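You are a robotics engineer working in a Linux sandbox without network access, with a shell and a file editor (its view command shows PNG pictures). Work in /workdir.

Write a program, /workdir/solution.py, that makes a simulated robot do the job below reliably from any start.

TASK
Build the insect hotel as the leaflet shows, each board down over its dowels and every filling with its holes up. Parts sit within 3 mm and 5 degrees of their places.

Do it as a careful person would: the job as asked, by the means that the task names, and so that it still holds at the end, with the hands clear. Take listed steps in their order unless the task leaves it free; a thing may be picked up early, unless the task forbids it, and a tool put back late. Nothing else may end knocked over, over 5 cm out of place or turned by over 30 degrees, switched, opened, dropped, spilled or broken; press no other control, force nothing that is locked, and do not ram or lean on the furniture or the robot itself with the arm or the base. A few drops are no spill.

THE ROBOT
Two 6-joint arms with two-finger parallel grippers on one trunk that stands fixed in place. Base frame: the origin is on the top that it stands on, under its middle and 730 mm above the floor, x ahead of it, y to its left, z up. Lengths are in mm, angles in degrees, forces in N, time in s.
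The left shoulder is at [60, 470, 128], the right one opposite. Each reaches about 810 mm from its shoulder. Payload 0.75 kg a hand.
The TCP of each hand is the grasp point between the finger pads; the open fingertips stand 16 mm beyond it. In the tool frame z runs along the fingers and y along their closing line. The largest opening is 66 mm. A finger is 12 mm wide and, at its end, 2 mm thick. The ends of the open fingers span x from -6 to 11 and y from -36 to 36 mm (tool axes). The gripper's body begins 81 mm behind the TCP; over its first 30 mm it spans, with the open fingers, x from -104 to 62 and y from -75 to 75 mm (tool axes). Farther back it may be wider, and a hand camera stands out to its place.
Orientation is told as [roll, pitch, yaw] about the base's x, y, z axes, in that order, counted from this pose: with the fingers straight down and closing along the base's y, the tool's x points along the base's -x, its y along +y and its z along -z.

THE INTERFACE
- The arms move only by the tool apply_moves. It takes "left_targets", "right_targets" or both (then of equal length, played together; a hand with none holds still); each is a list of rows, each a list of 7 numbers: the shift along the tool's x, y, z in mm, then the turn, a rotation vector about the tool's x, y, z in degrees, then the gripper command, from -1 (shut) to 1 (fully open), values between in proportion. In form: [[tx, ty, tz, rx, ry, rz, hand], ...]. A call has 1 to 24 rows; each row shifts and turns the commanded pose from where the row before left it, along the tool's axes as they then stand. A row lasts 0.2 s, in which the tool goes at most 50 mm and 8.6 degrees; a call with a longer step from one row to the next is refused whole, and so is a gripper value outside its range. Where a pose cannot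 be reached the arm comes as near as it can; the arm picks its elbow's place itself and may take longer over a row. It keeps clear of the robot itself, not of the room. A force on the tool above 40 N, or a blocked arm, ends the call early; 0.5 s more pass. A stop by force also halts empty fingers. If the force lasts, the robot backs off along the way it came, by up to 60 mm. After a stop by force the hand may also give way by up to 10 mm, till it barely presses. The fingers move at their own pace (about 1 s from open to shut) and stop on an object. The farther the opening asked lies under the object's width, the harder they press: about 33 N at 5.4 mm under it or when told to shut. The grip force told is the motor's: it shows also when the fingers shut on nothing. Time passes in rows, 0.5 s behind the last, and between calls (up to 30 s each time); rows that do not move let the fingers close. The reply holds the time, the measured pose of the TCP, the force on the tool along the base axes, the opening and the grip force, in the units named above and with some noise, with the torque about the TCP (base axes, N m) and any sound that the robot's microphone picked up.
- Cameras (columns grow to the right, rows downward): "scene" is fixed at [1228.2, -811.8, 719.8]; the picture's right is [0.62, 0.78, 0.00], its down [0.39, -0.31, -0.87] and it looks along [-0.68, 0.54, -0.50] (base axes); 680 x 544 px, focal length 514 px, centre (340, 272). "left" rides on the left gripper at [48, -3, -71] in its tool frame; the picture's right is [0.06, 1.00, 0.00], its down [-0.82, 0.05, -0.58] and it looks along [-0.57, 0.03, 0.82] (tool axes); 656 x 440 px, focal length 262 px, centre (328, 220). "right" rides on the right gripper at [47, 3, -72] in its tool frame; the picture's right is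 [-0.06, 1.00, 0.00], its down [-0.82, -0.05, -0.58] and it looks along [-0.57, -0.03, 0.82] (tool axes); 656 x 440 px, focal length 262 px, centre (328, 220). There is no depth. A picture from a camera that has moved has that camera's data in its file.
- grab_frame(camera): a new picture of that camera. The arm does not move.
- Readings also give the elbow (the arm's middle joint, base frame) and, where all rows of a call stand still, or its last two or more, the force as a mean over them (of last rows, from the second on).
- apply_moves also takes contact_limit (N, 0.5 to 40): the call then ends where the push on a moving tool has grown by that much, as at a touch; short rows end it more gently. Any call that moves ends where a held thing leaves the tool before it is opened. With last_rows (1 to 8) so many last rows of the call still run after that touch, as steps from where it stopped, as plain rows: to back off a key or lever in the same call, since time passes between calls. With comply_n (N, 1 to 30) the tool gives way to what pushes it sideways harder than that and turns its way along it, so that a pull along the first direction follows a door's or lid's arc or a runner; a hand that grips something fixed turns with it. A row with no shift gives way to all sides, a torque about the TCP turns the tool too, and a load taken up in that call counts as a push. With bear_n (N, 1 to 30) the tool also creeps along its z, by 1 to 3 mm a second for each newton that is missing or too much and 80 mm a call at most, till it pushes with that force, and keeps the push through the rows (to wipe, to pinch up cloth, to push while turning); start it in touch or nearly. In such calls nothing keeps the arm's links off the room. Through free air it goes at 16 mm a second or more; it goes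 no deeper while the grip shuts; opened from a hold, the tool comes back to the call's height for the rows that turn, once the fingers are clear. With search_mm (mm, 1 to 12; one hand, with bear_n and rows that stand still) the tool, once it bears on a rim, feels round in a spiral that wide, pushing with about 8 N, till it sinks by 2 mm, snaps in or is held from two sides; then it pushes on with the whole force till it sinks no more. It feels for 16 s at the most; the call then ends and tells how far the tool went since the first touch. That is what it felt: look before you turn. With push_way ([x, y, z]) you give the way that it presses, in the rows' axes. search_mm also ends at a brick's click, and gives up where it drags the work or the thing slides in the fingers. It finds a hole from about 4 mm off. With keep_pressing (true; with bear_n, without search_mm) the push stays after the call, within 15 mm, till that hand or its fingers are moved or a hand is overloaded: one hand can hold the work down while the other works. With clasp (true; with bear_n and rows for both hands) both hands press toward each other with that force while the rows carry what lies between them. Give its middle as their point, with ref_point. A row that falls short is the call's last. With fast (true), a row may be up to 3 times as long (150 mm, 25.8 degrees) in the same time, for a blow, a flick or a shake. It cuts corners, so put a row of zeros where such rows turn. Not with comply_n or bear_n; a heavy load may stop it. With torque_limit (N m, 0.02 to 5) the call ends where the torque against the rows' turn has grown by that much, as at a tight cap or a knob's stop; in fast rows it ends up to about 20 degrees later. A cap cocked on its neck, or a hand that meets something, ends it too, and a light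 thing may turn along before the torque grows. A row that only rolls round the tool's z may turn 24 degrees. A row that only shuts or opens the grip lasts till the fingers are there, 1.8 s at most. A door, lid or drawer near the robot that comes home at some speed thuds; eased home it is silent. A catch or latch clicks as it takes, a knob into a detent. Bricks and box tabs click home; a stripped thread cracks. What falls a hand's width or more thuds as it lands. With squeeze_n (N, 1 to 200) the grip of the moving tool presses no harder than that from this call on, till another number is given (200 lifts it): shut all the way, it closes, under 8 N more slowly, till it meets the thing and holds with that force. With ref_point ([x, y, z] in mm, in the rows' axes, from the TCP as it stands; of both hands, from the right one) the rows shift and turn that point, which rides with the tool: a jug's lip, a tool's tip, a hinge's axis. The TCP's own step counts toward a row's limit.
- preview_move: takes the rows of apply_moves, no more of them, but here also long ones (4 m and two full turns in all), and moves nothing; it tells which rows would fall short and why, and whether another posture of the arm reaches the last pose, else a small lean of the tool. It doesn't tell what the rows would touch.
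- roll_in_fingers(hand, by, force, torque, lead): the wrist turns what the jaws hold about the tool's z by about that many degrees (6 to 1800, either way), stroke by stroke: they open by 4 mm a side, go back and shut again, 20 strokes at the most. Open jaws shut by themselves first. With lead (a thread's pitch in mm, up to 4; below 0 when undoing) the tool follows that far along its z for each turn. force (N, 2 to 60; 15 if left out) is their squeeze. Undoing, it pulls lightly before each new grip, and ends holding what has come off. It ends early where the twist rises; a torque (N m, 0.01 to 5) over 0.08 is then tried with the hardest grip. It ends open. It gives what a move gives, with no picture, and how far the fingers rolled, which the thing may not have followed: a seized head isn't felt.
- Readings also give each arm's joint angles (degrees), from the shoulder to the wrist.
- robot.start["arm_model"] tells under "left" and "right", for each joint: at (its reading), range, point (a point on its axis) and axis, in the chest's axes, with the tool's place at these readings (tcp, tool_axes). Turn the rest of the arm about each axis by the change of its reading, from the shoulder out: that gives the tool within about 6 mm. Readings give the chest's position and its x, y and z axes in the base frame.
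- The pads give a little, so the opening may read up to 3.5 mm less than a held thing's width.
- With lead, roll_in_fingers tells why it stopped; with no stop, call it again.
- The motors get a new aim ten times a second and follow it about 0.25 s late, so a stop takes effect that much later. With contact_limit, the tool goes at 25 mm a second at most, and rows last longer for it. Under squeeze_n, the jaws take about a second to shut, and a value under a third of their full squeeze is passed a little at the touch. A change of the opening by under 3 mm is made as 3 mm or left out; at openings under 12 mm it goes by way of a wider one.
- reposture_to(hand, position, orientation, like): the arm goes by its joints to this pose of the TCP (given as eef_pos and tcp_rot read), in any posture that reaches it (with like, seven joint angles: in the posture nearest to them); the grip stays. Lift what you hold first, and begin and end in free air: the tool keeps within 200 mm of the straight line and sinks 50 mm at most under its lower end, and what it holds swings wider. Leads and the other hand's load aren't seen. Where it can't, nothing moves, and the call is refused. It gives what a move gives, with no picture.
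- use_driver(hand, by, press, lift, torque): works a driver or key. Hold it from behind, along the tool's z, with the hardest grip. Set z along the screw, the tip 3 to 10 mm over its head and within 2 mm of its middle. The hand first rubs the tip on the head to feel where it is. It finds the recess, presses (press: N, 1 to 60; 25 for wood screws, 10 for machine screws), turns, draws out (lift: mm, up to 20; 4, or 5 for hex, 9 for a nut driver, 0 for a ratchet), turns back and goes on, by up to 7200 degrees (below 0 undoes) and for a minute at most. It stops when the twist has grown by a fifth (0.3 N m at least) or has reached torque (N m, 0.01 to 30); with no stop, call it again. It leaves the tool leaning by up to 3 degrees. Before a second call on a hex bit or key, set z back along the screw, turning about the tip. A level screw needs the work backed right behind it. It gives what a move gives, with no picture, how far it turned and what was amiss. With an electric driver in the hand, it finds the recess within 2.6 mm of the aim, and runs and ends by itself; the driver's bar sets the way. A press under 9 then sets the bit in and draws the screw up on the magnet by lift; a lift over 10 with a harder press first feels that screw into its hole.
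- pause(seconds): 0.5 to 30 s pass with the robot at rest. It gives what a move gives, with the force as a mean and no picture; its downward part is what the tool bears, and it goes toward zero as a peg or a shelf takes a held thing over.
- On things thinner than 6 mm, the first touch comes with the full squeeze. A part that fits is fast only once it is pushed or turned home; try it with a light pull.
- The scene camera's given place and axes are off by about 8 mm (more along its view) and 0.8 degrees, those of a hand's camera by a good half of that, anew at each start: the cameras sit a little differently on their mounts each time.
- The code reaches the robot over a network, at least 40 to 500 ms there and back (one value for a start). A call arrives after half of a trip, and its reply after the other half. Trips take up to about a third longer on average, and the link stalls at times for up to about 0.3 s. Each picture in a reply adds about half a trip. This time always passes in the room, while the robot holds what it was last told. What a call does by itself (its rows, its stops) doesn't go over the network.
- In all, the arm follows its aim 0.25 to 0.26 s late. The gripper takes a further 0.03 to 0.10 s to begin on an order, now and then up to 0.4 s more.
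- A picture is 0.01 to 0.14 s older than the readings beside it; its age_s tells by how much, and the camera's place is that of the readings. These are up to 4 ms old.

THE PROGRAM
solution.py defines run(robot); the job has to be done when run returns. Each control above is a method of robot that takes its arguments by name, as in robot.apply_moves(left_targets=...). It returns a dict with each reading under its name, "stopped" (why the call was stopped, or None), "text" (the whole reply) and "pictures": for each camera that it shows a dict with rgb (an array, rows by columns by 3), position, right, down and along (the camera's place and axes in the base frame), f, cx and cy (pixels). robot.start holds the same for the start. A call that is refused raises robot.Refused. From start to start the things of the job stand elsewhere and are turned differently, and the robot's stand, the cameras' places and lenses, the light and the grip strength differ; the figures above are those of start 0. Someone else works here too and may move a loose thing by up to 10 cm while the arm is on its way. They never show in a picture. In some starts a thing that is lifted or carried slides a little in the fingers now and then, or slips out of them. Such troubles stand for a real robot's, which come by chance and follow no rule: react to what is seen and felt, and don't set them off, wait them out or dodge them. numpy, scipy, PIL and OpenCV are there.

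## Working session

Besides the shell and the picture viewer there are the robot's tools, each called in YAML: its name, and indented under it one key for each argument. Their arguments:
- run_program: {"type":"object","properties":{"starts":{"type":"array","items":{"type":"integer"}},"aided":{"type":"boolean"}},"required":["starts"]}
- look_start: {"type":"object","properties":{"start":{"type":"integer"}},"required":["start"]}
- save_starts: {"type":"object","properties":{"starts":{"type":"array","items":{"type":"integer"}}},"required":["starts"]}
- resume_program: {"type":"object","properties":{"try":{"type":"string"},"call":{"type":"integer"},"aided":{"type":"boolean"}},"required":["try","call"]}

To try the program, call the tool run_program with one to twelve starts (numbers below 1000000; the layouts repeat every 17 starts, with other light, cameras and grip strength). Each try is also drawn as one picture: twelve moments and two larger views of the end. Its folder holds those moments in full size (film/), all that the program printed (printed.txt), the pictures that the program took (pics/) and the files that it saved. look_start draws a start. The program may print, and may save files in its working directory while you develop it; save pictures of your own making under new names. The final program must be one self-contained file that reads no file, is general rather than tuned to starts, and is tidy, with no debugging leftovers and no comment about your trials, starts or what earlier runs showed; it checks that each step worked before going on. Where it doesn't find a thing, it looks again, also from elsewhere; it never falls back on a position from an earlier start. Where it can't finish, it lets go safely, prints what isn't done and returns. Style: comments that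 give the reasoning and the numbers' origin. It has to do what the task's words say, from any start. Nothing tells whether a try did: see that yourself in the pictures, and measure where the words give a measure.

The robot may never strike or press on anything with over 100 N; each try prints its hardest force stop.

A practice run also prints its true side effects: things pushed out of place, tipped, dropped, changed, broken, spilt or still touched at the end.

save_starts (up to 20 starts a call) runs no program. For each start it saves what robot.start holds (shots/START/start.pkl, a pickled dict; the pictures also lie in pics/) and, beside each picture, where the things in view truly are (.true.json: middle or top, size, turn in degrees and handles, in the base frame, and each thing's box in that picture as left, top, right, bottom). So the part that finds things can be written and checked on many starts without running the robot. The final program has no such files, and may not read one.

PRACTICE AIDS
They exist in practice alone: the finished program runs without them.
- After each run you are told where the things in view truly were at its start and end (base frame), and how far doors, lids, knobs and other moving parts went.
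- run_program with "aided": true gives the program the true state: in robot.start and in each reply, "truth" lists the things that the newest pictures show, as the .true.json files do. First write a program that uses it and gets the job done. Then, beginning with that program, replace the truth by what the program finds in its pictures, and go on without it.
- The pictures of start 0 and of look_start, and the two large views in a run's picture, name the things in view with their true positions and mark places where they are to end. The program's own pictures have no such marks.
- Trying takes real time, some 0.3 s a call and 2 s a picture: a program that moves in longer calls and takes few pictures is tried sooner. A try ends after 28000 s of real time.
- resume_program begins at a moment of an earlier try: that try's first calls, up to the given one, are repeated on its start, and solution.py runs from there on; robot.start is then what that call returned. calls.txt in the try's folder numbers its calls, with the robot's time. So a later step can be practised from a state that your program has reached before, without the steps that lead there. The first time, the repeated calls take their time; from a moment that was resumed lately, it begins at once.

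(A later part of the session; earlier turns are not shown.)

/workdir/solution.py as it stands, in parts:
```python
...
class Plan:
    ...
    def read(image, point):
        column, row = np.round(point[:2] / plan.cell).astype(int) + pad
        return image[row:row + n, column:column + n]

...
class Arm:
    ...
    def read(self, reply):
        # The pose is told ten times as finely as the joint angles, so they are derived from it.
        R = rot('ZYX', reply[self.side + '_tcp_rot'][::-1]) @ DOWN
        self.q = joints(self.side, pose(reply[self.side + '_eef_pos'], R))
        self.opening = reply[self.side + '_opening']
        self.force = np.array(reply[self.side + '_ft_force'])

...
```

```bash
cd /workdir && cat src/40_find.py src/45_sift.py
```

```text
# ---------------------------------------------------------------------------------------------
# Finding things anywhere: the pictures are laid flat at the height of a thing's top, where that
# top has its true outline and the same place in all of them.
# ---------------------------------------------------------------------------------------------

class Plan:
    """A square patch of the bench as a grid; columns run along x and rows along y."""

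    def __init__(self, centre, span, cell):
        self.cell, self.corner = cell, np.array(centre[:2], float) - span
        steps = np.arange(0, 2 * span, cell)
        self.xy = np.dstack(np.meshgrid(steps, steps)) + self.corner

    def tints(self, view, z):
        uv, depth = view.project(np.dstack([self.xy, np.full(self.xy.shape[:2], z)]))
        return tint(sample(view.rgb, uv)) - np.float32(view.balance), view.shows(uv, depth)

    def cells(self, xy):
        return (np.asarray(xy)[..., :2] - self.corner) / self.cell


def colour_cast(views, hotel=None):
    """The commonest colour right round the back board, or else in front of the robot, is the bench's."""
    plan = Plan((450, 0), 350, 4) if hotel is None else Plan(place(hotel.T, MIDDLE), 180, 2)
    points = np.pad(plan.xy, ((0, 0), (0, 0), (0, 1))).reshape(-1, 3)
    bare = True if hotel is None else abs(depth_in([hotel], points + Z, 80) + 45).reshape(plan.xy.shape[:2]) < 25
    laid = [plan.tints(view, 0) for view in views]
    tints = np.concatenate([tints[seen & bare] + view.balance for view, (tints, seen) in zip(views, laid)])
    mode = PAINT['bench']
    # Where red is cut off, only the brightness tells anything.
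    sound = np.where(tints[:, 0] + tints[:, 2] / 0.3 < np.log(252), 1, 0.02)
    for width in [0.12] * 4 + [0.04] * 8:
        weights = np.exp(-0.5 * (norm(tints[:, :2] - mode[:2], axis=1) / width)**2) + 1e-12
        mode = np.r_[np.average(tints[:, :2], 0, weights * sound), np.average(tints[:, 2], 0, weights)]
    return mode - PAINT['bench']


def evidence(plan, views, stance, ground):
    """Maps of how surely each cell has the colour of this top, and an edge of it facing each of 16 ways."""
    paint, z, inside, edges, count = stance.tint, ground + stance.height, 0, 0, 0.5
    # A flat top is lit better than what lies beside it; the other tops are darker than the bench.
    light = 20 if stance.kind not in ROUND or paint[2] > PAINT['bench'][2] else -10
    ways = circle(1, 16).astype(np.float32)
    for view in views:
        tints, seen = plan.tints(view, z)
        seen = cv2.erode(seen.astype(np.uint8), np.ones((3, 3))).astype(np.float32)
        distance = unlike(cv2.GaussianBlur(tints, (0, 0), 0.7), paint)
        field = cv2.GaussianBlur(light * tints[..., 2] - np.minimum(distance, 4), (0, 0), 0.8)
        slope = np.dstack([cv2.Sobel(field, cv2.CV_32F, *d) for d in ((1, 0), (0, 1))]) / -8
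        size = norm(slope, axis=2, keepdims=True) + 1e-6
        edges = edges + seen[..., None] * np.minimum(size / 0.3, 1) * np.maximum(slope @ ways.T / size, 0)**6
        inside = inside + seen * np.exp(-0.5 * (distance / 1.5)**2)
        count = count + seen
    return inside / count, np.moveaxis(edges / count[..., None], 2, 0).copy()


def spot(plan, maps, stance, most):
    """The best matches of a stance's outline in the maps: (score, x, y, yaw)."""
    pad = int(norm(stance.outline, axis=1).max() / plan.cell) + 2
    inside, edges = np.pad(maps[0], pad), np.pad(maps[1], ((0, 0), (pad, pad), (pad, pad)))
    n = len(plan.xy)

    def read(image, point):
        column, row = np.round(point[:2] / plan.cell).astype(int) + pad
        return image[row:row + n, column:column + n]

    corners = np.c_[stance.outline, np.zeros(len(stance.outline))]
    sides = list(zip(corners, np.roll(corners, -1, 0)))
    best, best_yaw = np.zeros((n, n)), np.zeros((n, n))
    for yaw in np.arange(0, stance.period, 100 / pad):
        R, rim, fill = rot('z', yaw), 0, 0
        for a, b in sides:
            # All sides weigh alike, so that a board's short ends tell its length.
            marks = strokes(R @ a, R @ b, max(norm(b - a) / 6, 5))
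            facing = edges[round((bearing(marks[0][1]) - 90) / 22.5) % 16]
            rim = rim + sum(read(facing, p) for p, _ in marks) / len(marks)
            fill = fill + read(inside, R @ (0.35 * a + 0.35 * b)) + read(inside, R @ (0.45 * a + 0.1 * b))
        score = rim * fill / (2 * len(sides)**2)
        best_yaw[score > best] = yaw
        best = np.maximum(best, score)
    peaks = np.argwhere((best == cv2.dilate(best, np.ones((7, 7)))) & (best > 0.04))
    found = [(best[r, c], *plan.xy[r, c], best_yaw[r, c]) for r, c in peaks]
    return sorted(found, reverse=True)[:most]


def stamped(plan, votes, outline, yaws):
    """The poses, best first, at which an outline has the most votes inside and the fewest around it."""
    outline = np.pad(outline, ((0, 0), (0, 1)))
    middle, found = outline.mean(0), []
    half = int(norm(outline - middle, axis=1).max() / plan.cell) + 5
    for yaw in yaws:
        R, stamp = rot('z', yaw), np.zeros((2 * half + 1,) * 2, np.uint8)
        cv2.fillPoly(stamp, [(((outline - middle) @ R.T)[:, :2] / plan.cell + half).round().astype(np.int32)], 1)
        score = cv2.filter2D(votes, -1, 2.0 * stamp - cv2.dilate(stamp, np.ones((9, 9))), borderType=cv2.BORDER_CONSTANT)
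        row, column = np.unravel_index(score.argmax(), score.shape)
        found.append((score.max(), flat(*plan.xy[row, column] - (R @ middle)[:2], yaw)))
    peaks = [f for i, f in enumerate(found) if f[0] >= max(found[i - 1][0], found[(i + 1) % len(found)][0])]
    return [T for _, T in sorted(peaks, key=lambda f: -f[0])]


def find_base(view, centre):
    """The back board in a single picture whose camera may be some degrees off."""
    plan = Plan(centre, 330, 5)
    tints, seen = plan.tints(view, THICK)
    # Seen at a slant its gloss makes it paler, but it stays redder and darker than the bench.
    brown = (unlike(tints, PAINT['bench'] + [0.17, 0.03, 0]) < 1.5) & (tints[..., 2] < PAINT['bench'][2] - 0.04)
    fits = [Fit(Thing(BARE, T), [view], [], (30, 30, 30, 4, 4, 8), (14, 10, 6, 4, 2.5, 2))
            for T in stamped(plan, np.where(seen, 2.0 * brown - 1, -0.2), BASE_OUTLINE, range(0, 360, 6))[:5]]
    return max(fits, key=lambda fit: fit.share * min(fit.count, 300))


def mat_votes(plan, views):
    """For each cell, from -1 where it shows the bench to 1 where it shows a blue-grey mat."""
    blue = bench = 0
    for view in views:
        tints, seen = plan.tints(view, MAT)
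        blue = blue + (seen & (unlike(tints, 'mat') < 2.2) & (tints[..., 2] < PAINT['bench'][2]))
        bench = bench + (seen & (unlike(tints, 'bench') < 1.5))
    return (2 * blue - bench) / np.maximum(2 * blue + bench, 1)


def spot_mats(views, centre):
    """Roughly where the two mats lie, from the robot's right to its left."""
    plan = Plan(centre, 560, 5)
    share = np.maximum(mat_votes(plan, views), 0)
    for view in views:
        # The boards hide much of their mat, so the green of the roof boards counts for it too.
        tints, seen = plan.tints(view, 40)
        share += 3 / len(views) * (seen & (unlike(tints, 'green') < 2.2))
    share = cv2.GaussianBlur(share, (0, 0), 20)
    share[norm(plan.xy - centre[:2], axis=2) > 450] = 0
    places = []
    for _ in range(2):
        places.append(np.r_[plan.xy[np.unravel_index(share.argmax(), share.shape)], 0])
        share[norm(plan.xy - places[-1][:2], axis=2) < 350] = -1
    return sorted(places, key=lambda p: p[1])


def find_mat(views, centre, outline):
    plan = Plan(centre, 300, 4)
    mat = Thing(Shape([prism(outline, 0, MAT, 'mat', step=8)]),
                stamped(plan, mat_votes(plan, views), outline, range(0, 180, 3))[0], 'mat')
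    fit = Fit(mat, views, [], (6, 6, 0.1, 0.01, 0.01, 3), (10, 6, 4))
    mat.T = fit.T
    return mat if fit.share > 0.15 else None


def fit_fingers(picture, mount, gap):
    """How the camera truly sits on the tool, from the outline of the fingers."""
    high = pose(1000 * Z)
    view, fingers = View(picture, high @ mount), Thing(finger_edges(gap), high)
    points, _, across, change = view.marks(fingers, [])
    light = cv2.GaussianBlur(tint(view.rgb)[..., 2], (0, 0), 2.5)
    slope = np.dstack([cv2.Sobel(light, cv2.CV_32F, *d) for d in ((1, 0), (0, 1))])
    sideways = np.arange(-10, 10.1, 0.8)
    shifts = np.stack(np.meshgrid(sideways, sideways, np.arange(-20, 21, 2)), -1).reshape(-1, 3) @ mount[:3, :3].T
    uv = view.project(place(high, points) + shifts[:, None])[0]
    score = np.clip((sample(slope, uv) * across).sum(2) * np.sign(change[:, 2]), -0.15, 0.15).mean(1)
    fingers.T = shifted(high, shifts[score.argmax()])
    fit = Fit(fingers, [view], [], (5, 5, 5, 0.4, 0.4, 0.4), (6, 4, 2.5), prior=high)
    fit.T = inv(view.T) @ fit.T
    return fit


def whitener(info, shift, angle):
    """Scales a twist to units of its error, given a fit's information and what the model leaves out."""
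    covariance = inv(info + 1e-4 * np.eye(6)) + np.diag(np.repeat([shift, angle], 3)**2)
    return inv(np.linalg.cholesky(covariance))


def calibrate(arms, sightings, hotel):
    """Sets the arms' joint offsets and camera mounts so that all sightings of the hotel agree.

    A sighting is (arm, joint readings, the hotel's pose in the camera's frame, information).
    Returns the hotel's pose.
    """
    scales = [whitener(info, 0.5, 0.12) for *_, info in sightings]
    finger_scales = [whitener(arm.fingers.info, 0.1, 0.02) for arm in arms]

    def unpack(x):
        for arm, part in zip(arms, x[3:].reshape(-1, 12)):
            arm.offsets, arm.mount = part[:6], nudged(MOUNT[arm.side], part[6:])
        return flat(*x[:3])

    def misfits(x):
        T = unpack(x)
        rows = [scale @ offset(seen, inv(arm.pose_at(q) @ arm.mount) @ T)
                for (arm, q, seen, _), scale in zip(sightings, scales)]
        rows += [scale @ offset(arm.fingers.T, inv(arm.mount)) for arm, scale in zip(arms, finger_scales)]
        # The readings are some degrees off, the mounts some millimetres and tenths of a degree.
        return np.r_[np.ravel(rows), (x[3:].reshape(-1, 12) / ([2] * 6 + [2.6, 2.6, 5] + [0.35] * 3)).ravel()]

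    x = np.r_[hotel[:2, 3], bearing(hotel[:, 0]),
              np.ravel([np.r_[arm.offsets, offset(MOUNT[arm.side], arm.mount)] for arm in arms])]
    best = least_squares(misfits, x, loss='soft_l1', f_scale=2, max_nfev=25).x
    if abs(best[3:].reshape(-1, 12)[:, :6]).max() > 12:
        unpack(x)
        raise Trouble('the views of the back board do not agree')
    return unpack(best)


def overlap(a, b):
    """How far two things reach into each other."""
    def core(thing):
        solid = thing.shape.solids[0]
        return place(thing.T, np.concatenate([solid.centre + k * (solid.edges[::3, 0] - solid.centre) for k in (0.5, 1)]))
    if norm(a.T[:2, 3] - b.T[:2, 3]) > a.shape.extent + b.shape.extent:
        return -100.0
    return max(depth_in([a], core(b)).max(), depth_in([b], core(a)).max())


def leeway(T, shift, lean, yaw):
    """How far a thing at rest may be off, told in its own axes, whichever way up it is."""
    return np.r_[abs(T[:3, :3].T)**2 @ (shift, shift, 0.75 * shift), abs(T[:3, :3].T)**2 @ (lean, lean, yaw)]


def hole_worth(thing, views, others):
    """How well a part's holes show where they should. From afar they are easily missed, so one outweighs three."""
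    dark = np.concatenate([view.holes(thing, others) for view in views])
    return 13 * dark.sum() - 3 * len(dark)


class Reading:
    """One explanation of what stands at a place, judged in each picture by its edges, its holes and its colour."""

    def __init__(self, kind, T, views, others):
        self.thing = thing = Thing(SHAPES[kind], T, kind)
        lean, doubt = (1.5, 0) if kind in BOARDS else (5, 0.4)
        thing.T = Fit(thing, views, others, leeway(T, 4, lean, 4), (5, 3, 2), doubt=doubt).T
        # The cameras' places are a little off, each in its own way.
        fits = [Fit(thing, [view], others, (1, 1, 1, 0.3, 0.3, 0.3), (3, 2), doubt=doubt) for view in views]
        found = np.concatenate([fit.found for fit in fits])
        self.count = sum(fit.count for fit in fits)
        self.share = len(found) / max(self.count, 1)
        # A filling's colour is within one unit of its paint; a board takes on too much of its neighbours' to tell.
        if kind not in BOARDS:
            mismatch = np.median(np.concatenate([view.colouring(thing, others) for view in views] + [[2]]))
            self.share -= 0.25 * max(mismatch - 0.6, 0)
        self.holes = hole_worth(thing, views, others)
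        self.worth = (2 * self.share - 1) * self.count + self.holes
        # Boards of a colour differ in nothing but their length, so both ends have to show.
        whole = all((found[:, 0] * end > 0.45 * SIZES[kind][0]).sum() > 3 for end in (1, -1)) or kind not in BOARDS
        self.foot = place(thing.T, thing.shape.solids[0].points)[:, 2].min()
        self.good = self.share > 0.62 and self.count > 40 and whole and self.foot > -11


def righted(reading, views, others):
    """The same reading turned over, if the holes then tell clearly better."""
    thing = reading.thing
    if reading.share < 0.35 or not len(thing.shape.holes):
        return reading
    options = [Reading(thing.kind, thing.T @ flip, views, others) for flip in flips(thing.kind) if reading.holes < 60]
    options = [option for option in options if option.holes > reading.holes + 4 and option.share > reading.share - 0.2]
    return max(options, key=lambda option: option.worth + option.holes, default=reading)


def readings(stance, T, views, others):
    """The best explanation by a stance: any way round, and if need be leaning, as on a mat's edge."""
    options = [Reading(stance.kind, T @ stance.rests[0], views, others)]
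    if stance.upright and stance.kind not in BOARDS and 0.3 < options[0].share < 0.85:
        options += [Reading(stance.kind, twisted(T, np.r_[0, 0, 0, T[:3, :2] @ way], place(T, stance.height * Z)), views, others)
                    for way in circle(14, 4)]
    return righted(max(options, key=lambda reading: reading.worth), views, others)


def survey(views, wanted, known, centre, span, stances=STANCES):
    """Finds up to wanted[kind] parts of each kind that are not among the known things."""
    plan, maps, guesses = Plan(centre, span, 2), {}, []
    mats = [thing for thing in known if thing.kind == 'mat']
    solid = [thing for thing in known if thing.kind != 'mat']
    for stance in stances:
        for ground in (0, MAT) if wanted.get(stance.kind) else ():
            key = tuple(stance.tint), ground + stance.height
            if key not in maps:
                maps[key] = evidence(plan, views, stance, ground)
            for score, x, y, yaw in spot(plan, maps[key], stance, 24):
                on_mat = depth_in(mats, [(x, y, MAT / 2)])[0] > 0 or depth_in(mats, place(
                    flat(x, y, yaw), np.c_[stance.outline, [MAT / 2] * len(stance.outline)])).mean() > 0
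                if not mats or on_mat == (ground > 0):
                    T = flat(x, y, yaw, ground)
                    guesses.append((score, stance, T, Thing(SHAPES[stance.kind], T @ stance.rests[0])))
    guesses = [g for g in sorted(guesses, key=lambda g: -g[0]) if all(overlap(g[3], thing) < 6 for thing in solid)]
    found, patience = [], 30
    while guesses and patience:
        # The best guess competes with those that would take its place.
        first = guesses[0]
        rivals = [g for g in guesses if g[0] > 0.5 * first[0] and overlap(g[3], first[3]) > 4][:5]
        guesses = [g for g in guesses[1:] if all(g is not rival for rival in rivals)]
        options = [readings(stance, T, views, found + known) for _, stance, T, _ in rivals]
        options = [r for r in options if r.good and r.foot < MAT + 10 and all(overlap(r.thing, o) < 2.5 for o in found + solid)]
        if options:
            # Where the pictures leave it open, a part is taken to stand upright.
            reading = max(options, key=lambda r: r.worth + 0.15 * r.count * r.thing.T[2, 2])
            found.append(reading.thing)
            guesses = [g for g in guesses if overlap(g[3], reading.thing) < 4]
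        patience -= not options
        if all(sum(thing.kind == kind for thing in found) >= n for kind, n in wanted.items()):
            break
    return found


def find_leaflet(views, guess, span, swing):
    """The pose, so near to a guess, at which the leaflet's outline has white inside and wood outside; and its score."""
    rims = []
    for way, depth in ((LEAN, 300), (-X, 190)):
        rims += [(y * Y + h * way, way * np.sign(1 - 2 * bool(h))) for y in np.linspace(-190, 190, 8) for h in (0, depth)]
        rims += [(y * Y + h * way, -np.sign(y) * Y) for y in (-210, 210) for h in np.arange(20, depth, 45)]
    points, inward = np.swapaxes(rims, 0, 1)
    maps = []
    for view in views:
        white = (unlike(view.tints, 'card') < 2.2) & (view.tints[..., 2] > PAINT['bench'][2] - 0.15)
        maps.append([cv2.GaussianBlur(np.float32(mask), (0, 0), 1.2) for mask in (white, unlike(view.tints, 'bench') < 1.5)])
    T = guess
    for reach, cell, angle, step, gap in ((span, 12, swing, 3, 15), (15, 3, 3, 1, 6 + span / 50)):
        spots, found = np.pad(Plan(T[:2, 3], reach, cell).xy.reshape(-1, 1, 2), ((0, 0), (0, 0), (0, 1))), []
        for yaw in bearing(T[:, 0]) + np.arange(-angle, angle + 0.1, step):
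            # Where the pictures tell nothing, the guess holds.
            score = -(norm(spots[:, 0] - guess[:3, 3], axis=1) + 3 * abs(wrap(yaw - bearing(guess[:, 0])))) * 5 / span
            for view, (white, wood) in zip(views, maps):
                inner, depth = view.project(spots + place(flat(0, 0, yaw), points + gap * inward))
                outer, _ = view.project(spots + place(flat(0, 0, yaw), points - gap * inward))
                votes = sample(white, inner) * sample(wood, outer) - 0.5 * sample(wood, inner)
                score = score + (votes * view.shows(inner, depth)).sum(1)
            found.append((score.max(), flat(*spots[score.argmax(), 0, :2], yaw)))
        score, T = max(found, key=lambda f: f[0])
    return T, score


def scan(thing, views, others, spread, wide, doubt):
    """The best few of many poses around a thing's own, each drawn to the edges next to it.

    To be quick, the marks are taken to move in proportion to the twist.
    """
    reach, rows = 40, []
    for view in views:
        points, uv, across, change = view.marks(thing, others, doubt > 0)
        if len(points):
            rows.append((Fit.misses(thing.T, view, points, uv, across)[1], *view.edges(uv, across, change, reach, doubt)))
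    if not rows:
        return []
    slopes, places, score = map(np.concatenate, zip(*rows))
    marks, random, pull = np.arange(len(slopes)), np.random.default_rng(0), np.diag(0.6**2 / np.square(spread))
    twists = random.normal(size=(200, 6)) * np.geomspace(0.5, wide, 200)[:, None] * spread
    for radius in (8, 8, 4, 4, 2, 2, 1):
        near = np.arange(-2 * radius, 2 * radius + 1)
        windows = np.lib.stride_tricks.sliding_window_view(np.pad(score, ((0, 0), (2 * radius,) * 2)), len(near), 1)
        windows = windows * np.exp(-0.125 * (near / radius)**2)
        moves = twists @ slopes.T
        at = np.clip(2 * (moves + reach), 0, 4 * reach).round().astype(int)
        found = credit(windows.max(2)[marks, at])
        miss = places[marks, np.clip(at + near[windows.argmax(2)[marks, at]], 0, 4 * reach)] - moves
        weights = found / (1 + (2 * miss / radius)**2)
        info = np.einsum('kn,nij->kij', weights, slopes[:, :, None] * slopes[:, None], optimize=True) + pull
        twists += np.linalg.solve(info, ((weights * miss) @ slopes - twists @ pull)[..., None])[..., 0]
    worth, best = weights.sum(1) - surprise(twists, spread), []
    while len(best) < 2 and np.isfinite(worth.max()):
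        best.append(twists[worth.argmax()])
        worth[abs((twists - best[-1]) @ slopes.T).max(1) < 4] = -np.inf
    return [nudged(thing.T, twist) for twist in best]


def surprise(twists, spread):
    """How many marks it takes to believe that a thing has moved so."""
    return 1.5 * np.log(1 + np.square(twists / np.array(spread)).sum(-1))


def refit(thing, views, others, spread, wide=3, doubt=0.0):
    """Fits a thing near to where it is expected, without being caught by the first edges that it meets."""
    others = [o for o in others if o is not thing]
    fits = [Fit(Thing(thing.shape, T), views, others, spread, (4, 2.5, 2), doubt=doubt)
            for T in [thing.T, *scan(thing, views, others, spread, wide, doubt)]]
    return max(fits, key=lambda fit: fit.worth - surprise(offset(thing.T, fit.T), spread))


def hunt(thing, view, others):
    """Fits a large thing that may have been pushed some way across the bench."""
    others = [o for o in others if o is not thing]
    tints = cv2.GaussianBlur(tint(view.rgb), (0, 0), 2)
    shifts = np.pad(Plan((0, 0), 130, 5).xy.reshape(-1, 1, 2), ((0, 0), (0, 0), (0, 1)))
    found = []
    for yaw in range(-60, 61, 4):
        T = twisted(thing.T, np.r_[0, 0, 0, 0, 0, yaw], place(thing.T, thing.shape.solids[0].centre))
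        points, _, across, change = (part[::3] for part in view.marks(Thing(thing.shape, T), []))
        uv, depth = view.project(place(T, points) + shifts)
        if len(points):
            step = ((sample(tints, uv + 3 * across) - sample(tints, uv - 3 * across)) * unit(change)).sum(2)
            score = (np.clip(step, -0.15, 0.15) * view.shows(uv, depth)).sum(1)
            found.append((score.max(), shifted(T, shifts[score.argmax(), 0])))
    guesses = [thing.T] + [T for _, T in sorted(found, key=lambda f: -f[0])[:4]]
    fits = [Fit(Thing(thing.shape, T), [view], others, (8, 8, 3, 0.7, 0.7, 4), (10, 6, 3, 2)) for T in guesses]
    return max(fits, key=lambda fit: fit.share * min(fit.count, 150))


# ---------------------------------------------------------------------------------------------
# Finding a part that has fallen and may lean any way: many poses are tried at random against
# what the known things leave unexplained in the pictures, and the best ones are bred on.
# ---------------------------------------------------------------------------------------------

class Clues:
    """Maps of a view: how far the nearest unexplained edge of each direction is, and what the known things hide."""

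    WAYS = 12

    def __init__(self, view, known):
        self.view = view
        h, w = view.hidden.shape
        depth, colour = view.cast(known, np.mgrid[:h:4, :w:4][::-1].reshape(2, -1).T + 1.5)
        cells = np.arange(h)[:, None] // 4 * math.ceil(w / 4) + np.arange(w) // 4
        self.depth, self.expected = np.float32(depth[cells]), np.float32(colour[cells])
        self.depth[view.hidden > 0] = 0
        self.depth[[0, -1]] = self.depth[:, [0, -1]] = 0
        light = 100 * np.log(cv2.GaussianBlur(view.rgb, (0, 0), 1) + 10)
        dx, dy = (cv2.Sobel(light, cv2.CV_32F, *d) for d in ((1, 0), (0, 1)))
        # The thresholds are steps of about 4 and 7 % in any colour.
        rows, columns = np.nonzero(cv2.Canny(np.int16(10 * dx), np.int16(10 * dy), 100, 170, L2gradient=True))
        slope = (dx + 1j * dy)[rows, columns]
        ways = np.angle((slope**2).sum(1)) / (2 * np.pi) * self.WAYS
        marks = [view.marks(thing, [other for other in known if other is not thing], True) for thing in known]
        uv, across = (np.concatenate([mark[k] for mark in marks]) for k in (1, 2))
        self.far = np.empty((self.WAYS, h, w), np.float32)
        for k, far in enumerate(self.far):
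            blank = np.ones((h, w), np.uint8)
            blank[tuple(np.compress(abs(wrap(ways - k, self.WAYS)) < 1, [rows, columns], 1))] = 0
            far[:] = cv2.distanceTransform(blank, cv2.DIST_L2, 3)
            old = np.zeros((h, w), np.uint8)
            for point, normal in zip(*(a[abs(wrap(bearing(across.T) - 15 * k, 180)) < 15] for a in (uv, across))):
                cv2.line(old, *(np.int32(point + side * normal[::-1] * [1, -1]) for side in (-4, 4)), 1, 5)
            # An edge that a known thing explains counts as neither for nor against.
            far[old > 0] = -1

    def paint(self, solid):
        """Sets the map of how much better the colours of this solid explain each pixel than those expected."""
        own = np.min([unlike(self.view.tints, paint) for paint in np.unique(solid.tints, axis=0)], 0)
        odd = np.clip(unlike(self.view.tints, self.expected) - 1.2, 0, 1)
        self.colour = odd * np.clip(2.5 - own, 0, 1) - np.clip(own - 2, 0, 1)

    def judge(self, R, t, edges, inner, slack):
        """The sum of the evidence for many poses of a solid, given as points of its edges and its inside."""
        back = inv(self.view.T).astype(np.float32)
        R, t = back[:3, :3] @ R, place(back, t).astype(np.float32)
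        x, y, z = np.moveaxis(R @ np.r_[edges[:, 0], inner].T + t[..., None], 1, 0)
        z, (h, w), n = np.maximum(z, 1), self.depth.shape, len(edges)
        x, y = x / z, y / z
        at = (np.clip(self.view.f * y + self.view.c[1] + 0.5, 0, h - 1).astype(np.int32) * w
              + np.clip(self.view.f * x + self.view.c[0] + 0.5, 0, w - 1).astype(np.int32))
        free = self.depth.take(at) > z - 3
        eye = -(t[:, None] @ R)[:, 0]
        first, second = (eye @ edges[:, k].T > (edges[:, 0] * edges[:, k]).sum(1) for k in (2, 3))
        shown = free[:, :n] & ((first ^ second) | first & ((edges[:, 2] * edges[:, 3]).sum(1) < 0.6))
        dx, dy, dz = np.moveaxis(R @ edges[:, 1].T, 1, 0)
        way = np.arctan2(x[:, :n] * dz - dx, dy - y[:, :n] * dz) * (self.WAYS / np.pi) + 2 * self.WAYS + 0.5
        far = self.far.take(way.astype(np.int32) % self.WAYS * (h * w) + at[:, :n])
        rim = np.where(far < 0, 0.2, np.maximum(1 - 1.5 * far / slack, -0.5))
        return (rim * shown).sum(1) / n + 0.4 * (self.colour.take(at[:, n:]) * free[:, n:]).mean(1)


def sift(clues, kind, known, centre, span):
    """A few poses near the centre that the clues speak for, best first."""
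    solid, random = SHAPES[kind].solids[0], np.random.default_rng(0)
    edges = np.float32(solid.edges - np.outer([1, 0, 0, 0], solid.centre))
    corners = solid.points - solid.centre
    for clue in clues:
        clue.paint(solid)

    def scores(R, t, marks, slack):
        evenly = np.linspace(0, len(edges) - 1, marks, dtype=int)
        some = edges[random.permutation(len(edges))[:marks] if kind in ROUND else evenly]
        inner, R = np.float32(0.75 * some[::marks // 8, 0]), np.float32(R)
        total = np.concatenate([sum(clue.judge(R[k:k + 5000], t[k:k + 5000], some, inner, slack) for clue in clues)
                                for k in range(0, len(R), 5000)])
        # It rests on something no higher than the hotel.
        low = (R[:, 2] @ corners.T).min(1) + t[:, 2]
        return total - 0.1 * np.maximum(np.maximum(-6 - low, low - 85), 0)

    t = np.array(grid(*(np.arange(-span, span, 8) + c for c in centre[:2]), 0))
    t = np.concatenate([t + z * Z for z in range(6, 120, 8)])
    # Its middle has to show its colour, or to be hidden.
    point = np.zeros((1, 4, 3), np.float32)
    hull = sum(clue.judge(np.float32([np.eye(3)] * len(t)), t, point, point[0, :1], 1) for clue in clues)
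    weights = np.exp(np.clip(4 * hull, -9, 3)) * (depth_in(known, t) < 0)
    t = t[random.choice(len(t), 150000, p=weights / weights.sum())]
    R = Rotation.random(len(t), random).as_matrix()
    worth = scores(R, t, 32, 14)
    for keep, slack in zip(np.geomspace(6000, 100, 12).astype(int), np.geomspace(14, 3, 12)):
        best = np.argsort(-worth)[:keep]
        R, t = np.repeat(R[best], 8, 0), np.repeat(t[best], 8, 0)
        # Of each pose's eight offspring the first stays as it is.
        steps = 0.45 * slack * random.normal(size=(len(t), 6)) * (random.random(len(t)) * (np.arange(len(t)) % 8 > 0))[:, None]
        R, t = R @ turn(steps[:, 3:] * 2 * [1.6, 1, 1]), t + steps[:, :3]
        worth = scores(R, t, 48, slack).reshape(-1, 8)
        best = 8 * np.arange(len(worth)) + worth.argmax(1)
        R, t, worth = R[best], t[best], worth.max(1)
    found = []
    for k in np.argsort(-worth):
        T = pose(t[k] - R[k] @ solid.centre, R[k])
        if all(KDTree(place(other, solid.points)).query(place(T, solid.points))[0].max() > 8 for other in found):
            found.append(T)
    return found[:5]


def could_rest(thing, known):
    """A part reaches into nothing, and it lies level unless it leans on something."""
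    up = abs(thing.T[2, :3])
    level = up.max() > 0.97 or thing.kind in ROUND and up[2] < 0.25
    nearest = max(overlap(thing, other) for other in known)
    return nearest < 4 and (level or nearest > -12)


def rummage(views, kind, known, centre):
    """A part of this kind near the centre, in any pose, or None. What only looks a little like it is set aside."""
    decoys = []
    for _ in range(2):
        clues = [Clues(view, known + decoys) for view in views]
        options = [Reading(kind, T, views, known) for T in sift(clues, kind, known + decoys, centre, 160)]
        for reading in sorted(options, key=lambda reading: -reading.worth):
            if reading.good and reading.share > 0.7 and could_rest(reading.thing, known):
                return righted(reading, views, known).thing
        decoys.append(options[0].thing)
    return None
```

```bash
cd /workdir && python3 - <<'E'
f='src/10_geom.py';s=open(f).read()
if not s.startswith('"""'):
    open(f,'w').write('''"""Builds the insect hotel in the leaflet's order: the boards with the right arm, the fillings with the left.

The arms are soft and their readings some degrees off, so all is done by the hand cameras. The back
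board serves to calibrate them. A held part and the hotel are then measured in the same picture, the
part is lowered only for as long as it follows, and it is looked at in its place before the next is taken.
"""
'''+s)
E
cat src/*.py > solution.py && python3 -m py_compile solution.py && awk 'length>130' solution.py | wc -l && python3 -m pyflakes solution.py 2>&1 | head; grep -n "open(\|pickle\|truth" solution.py | head; wc solution.py; cp solution.py clean_044.py
```

```text
0
python3.13: No module named pyflakes
  2649  18556 141114 solution.py
```

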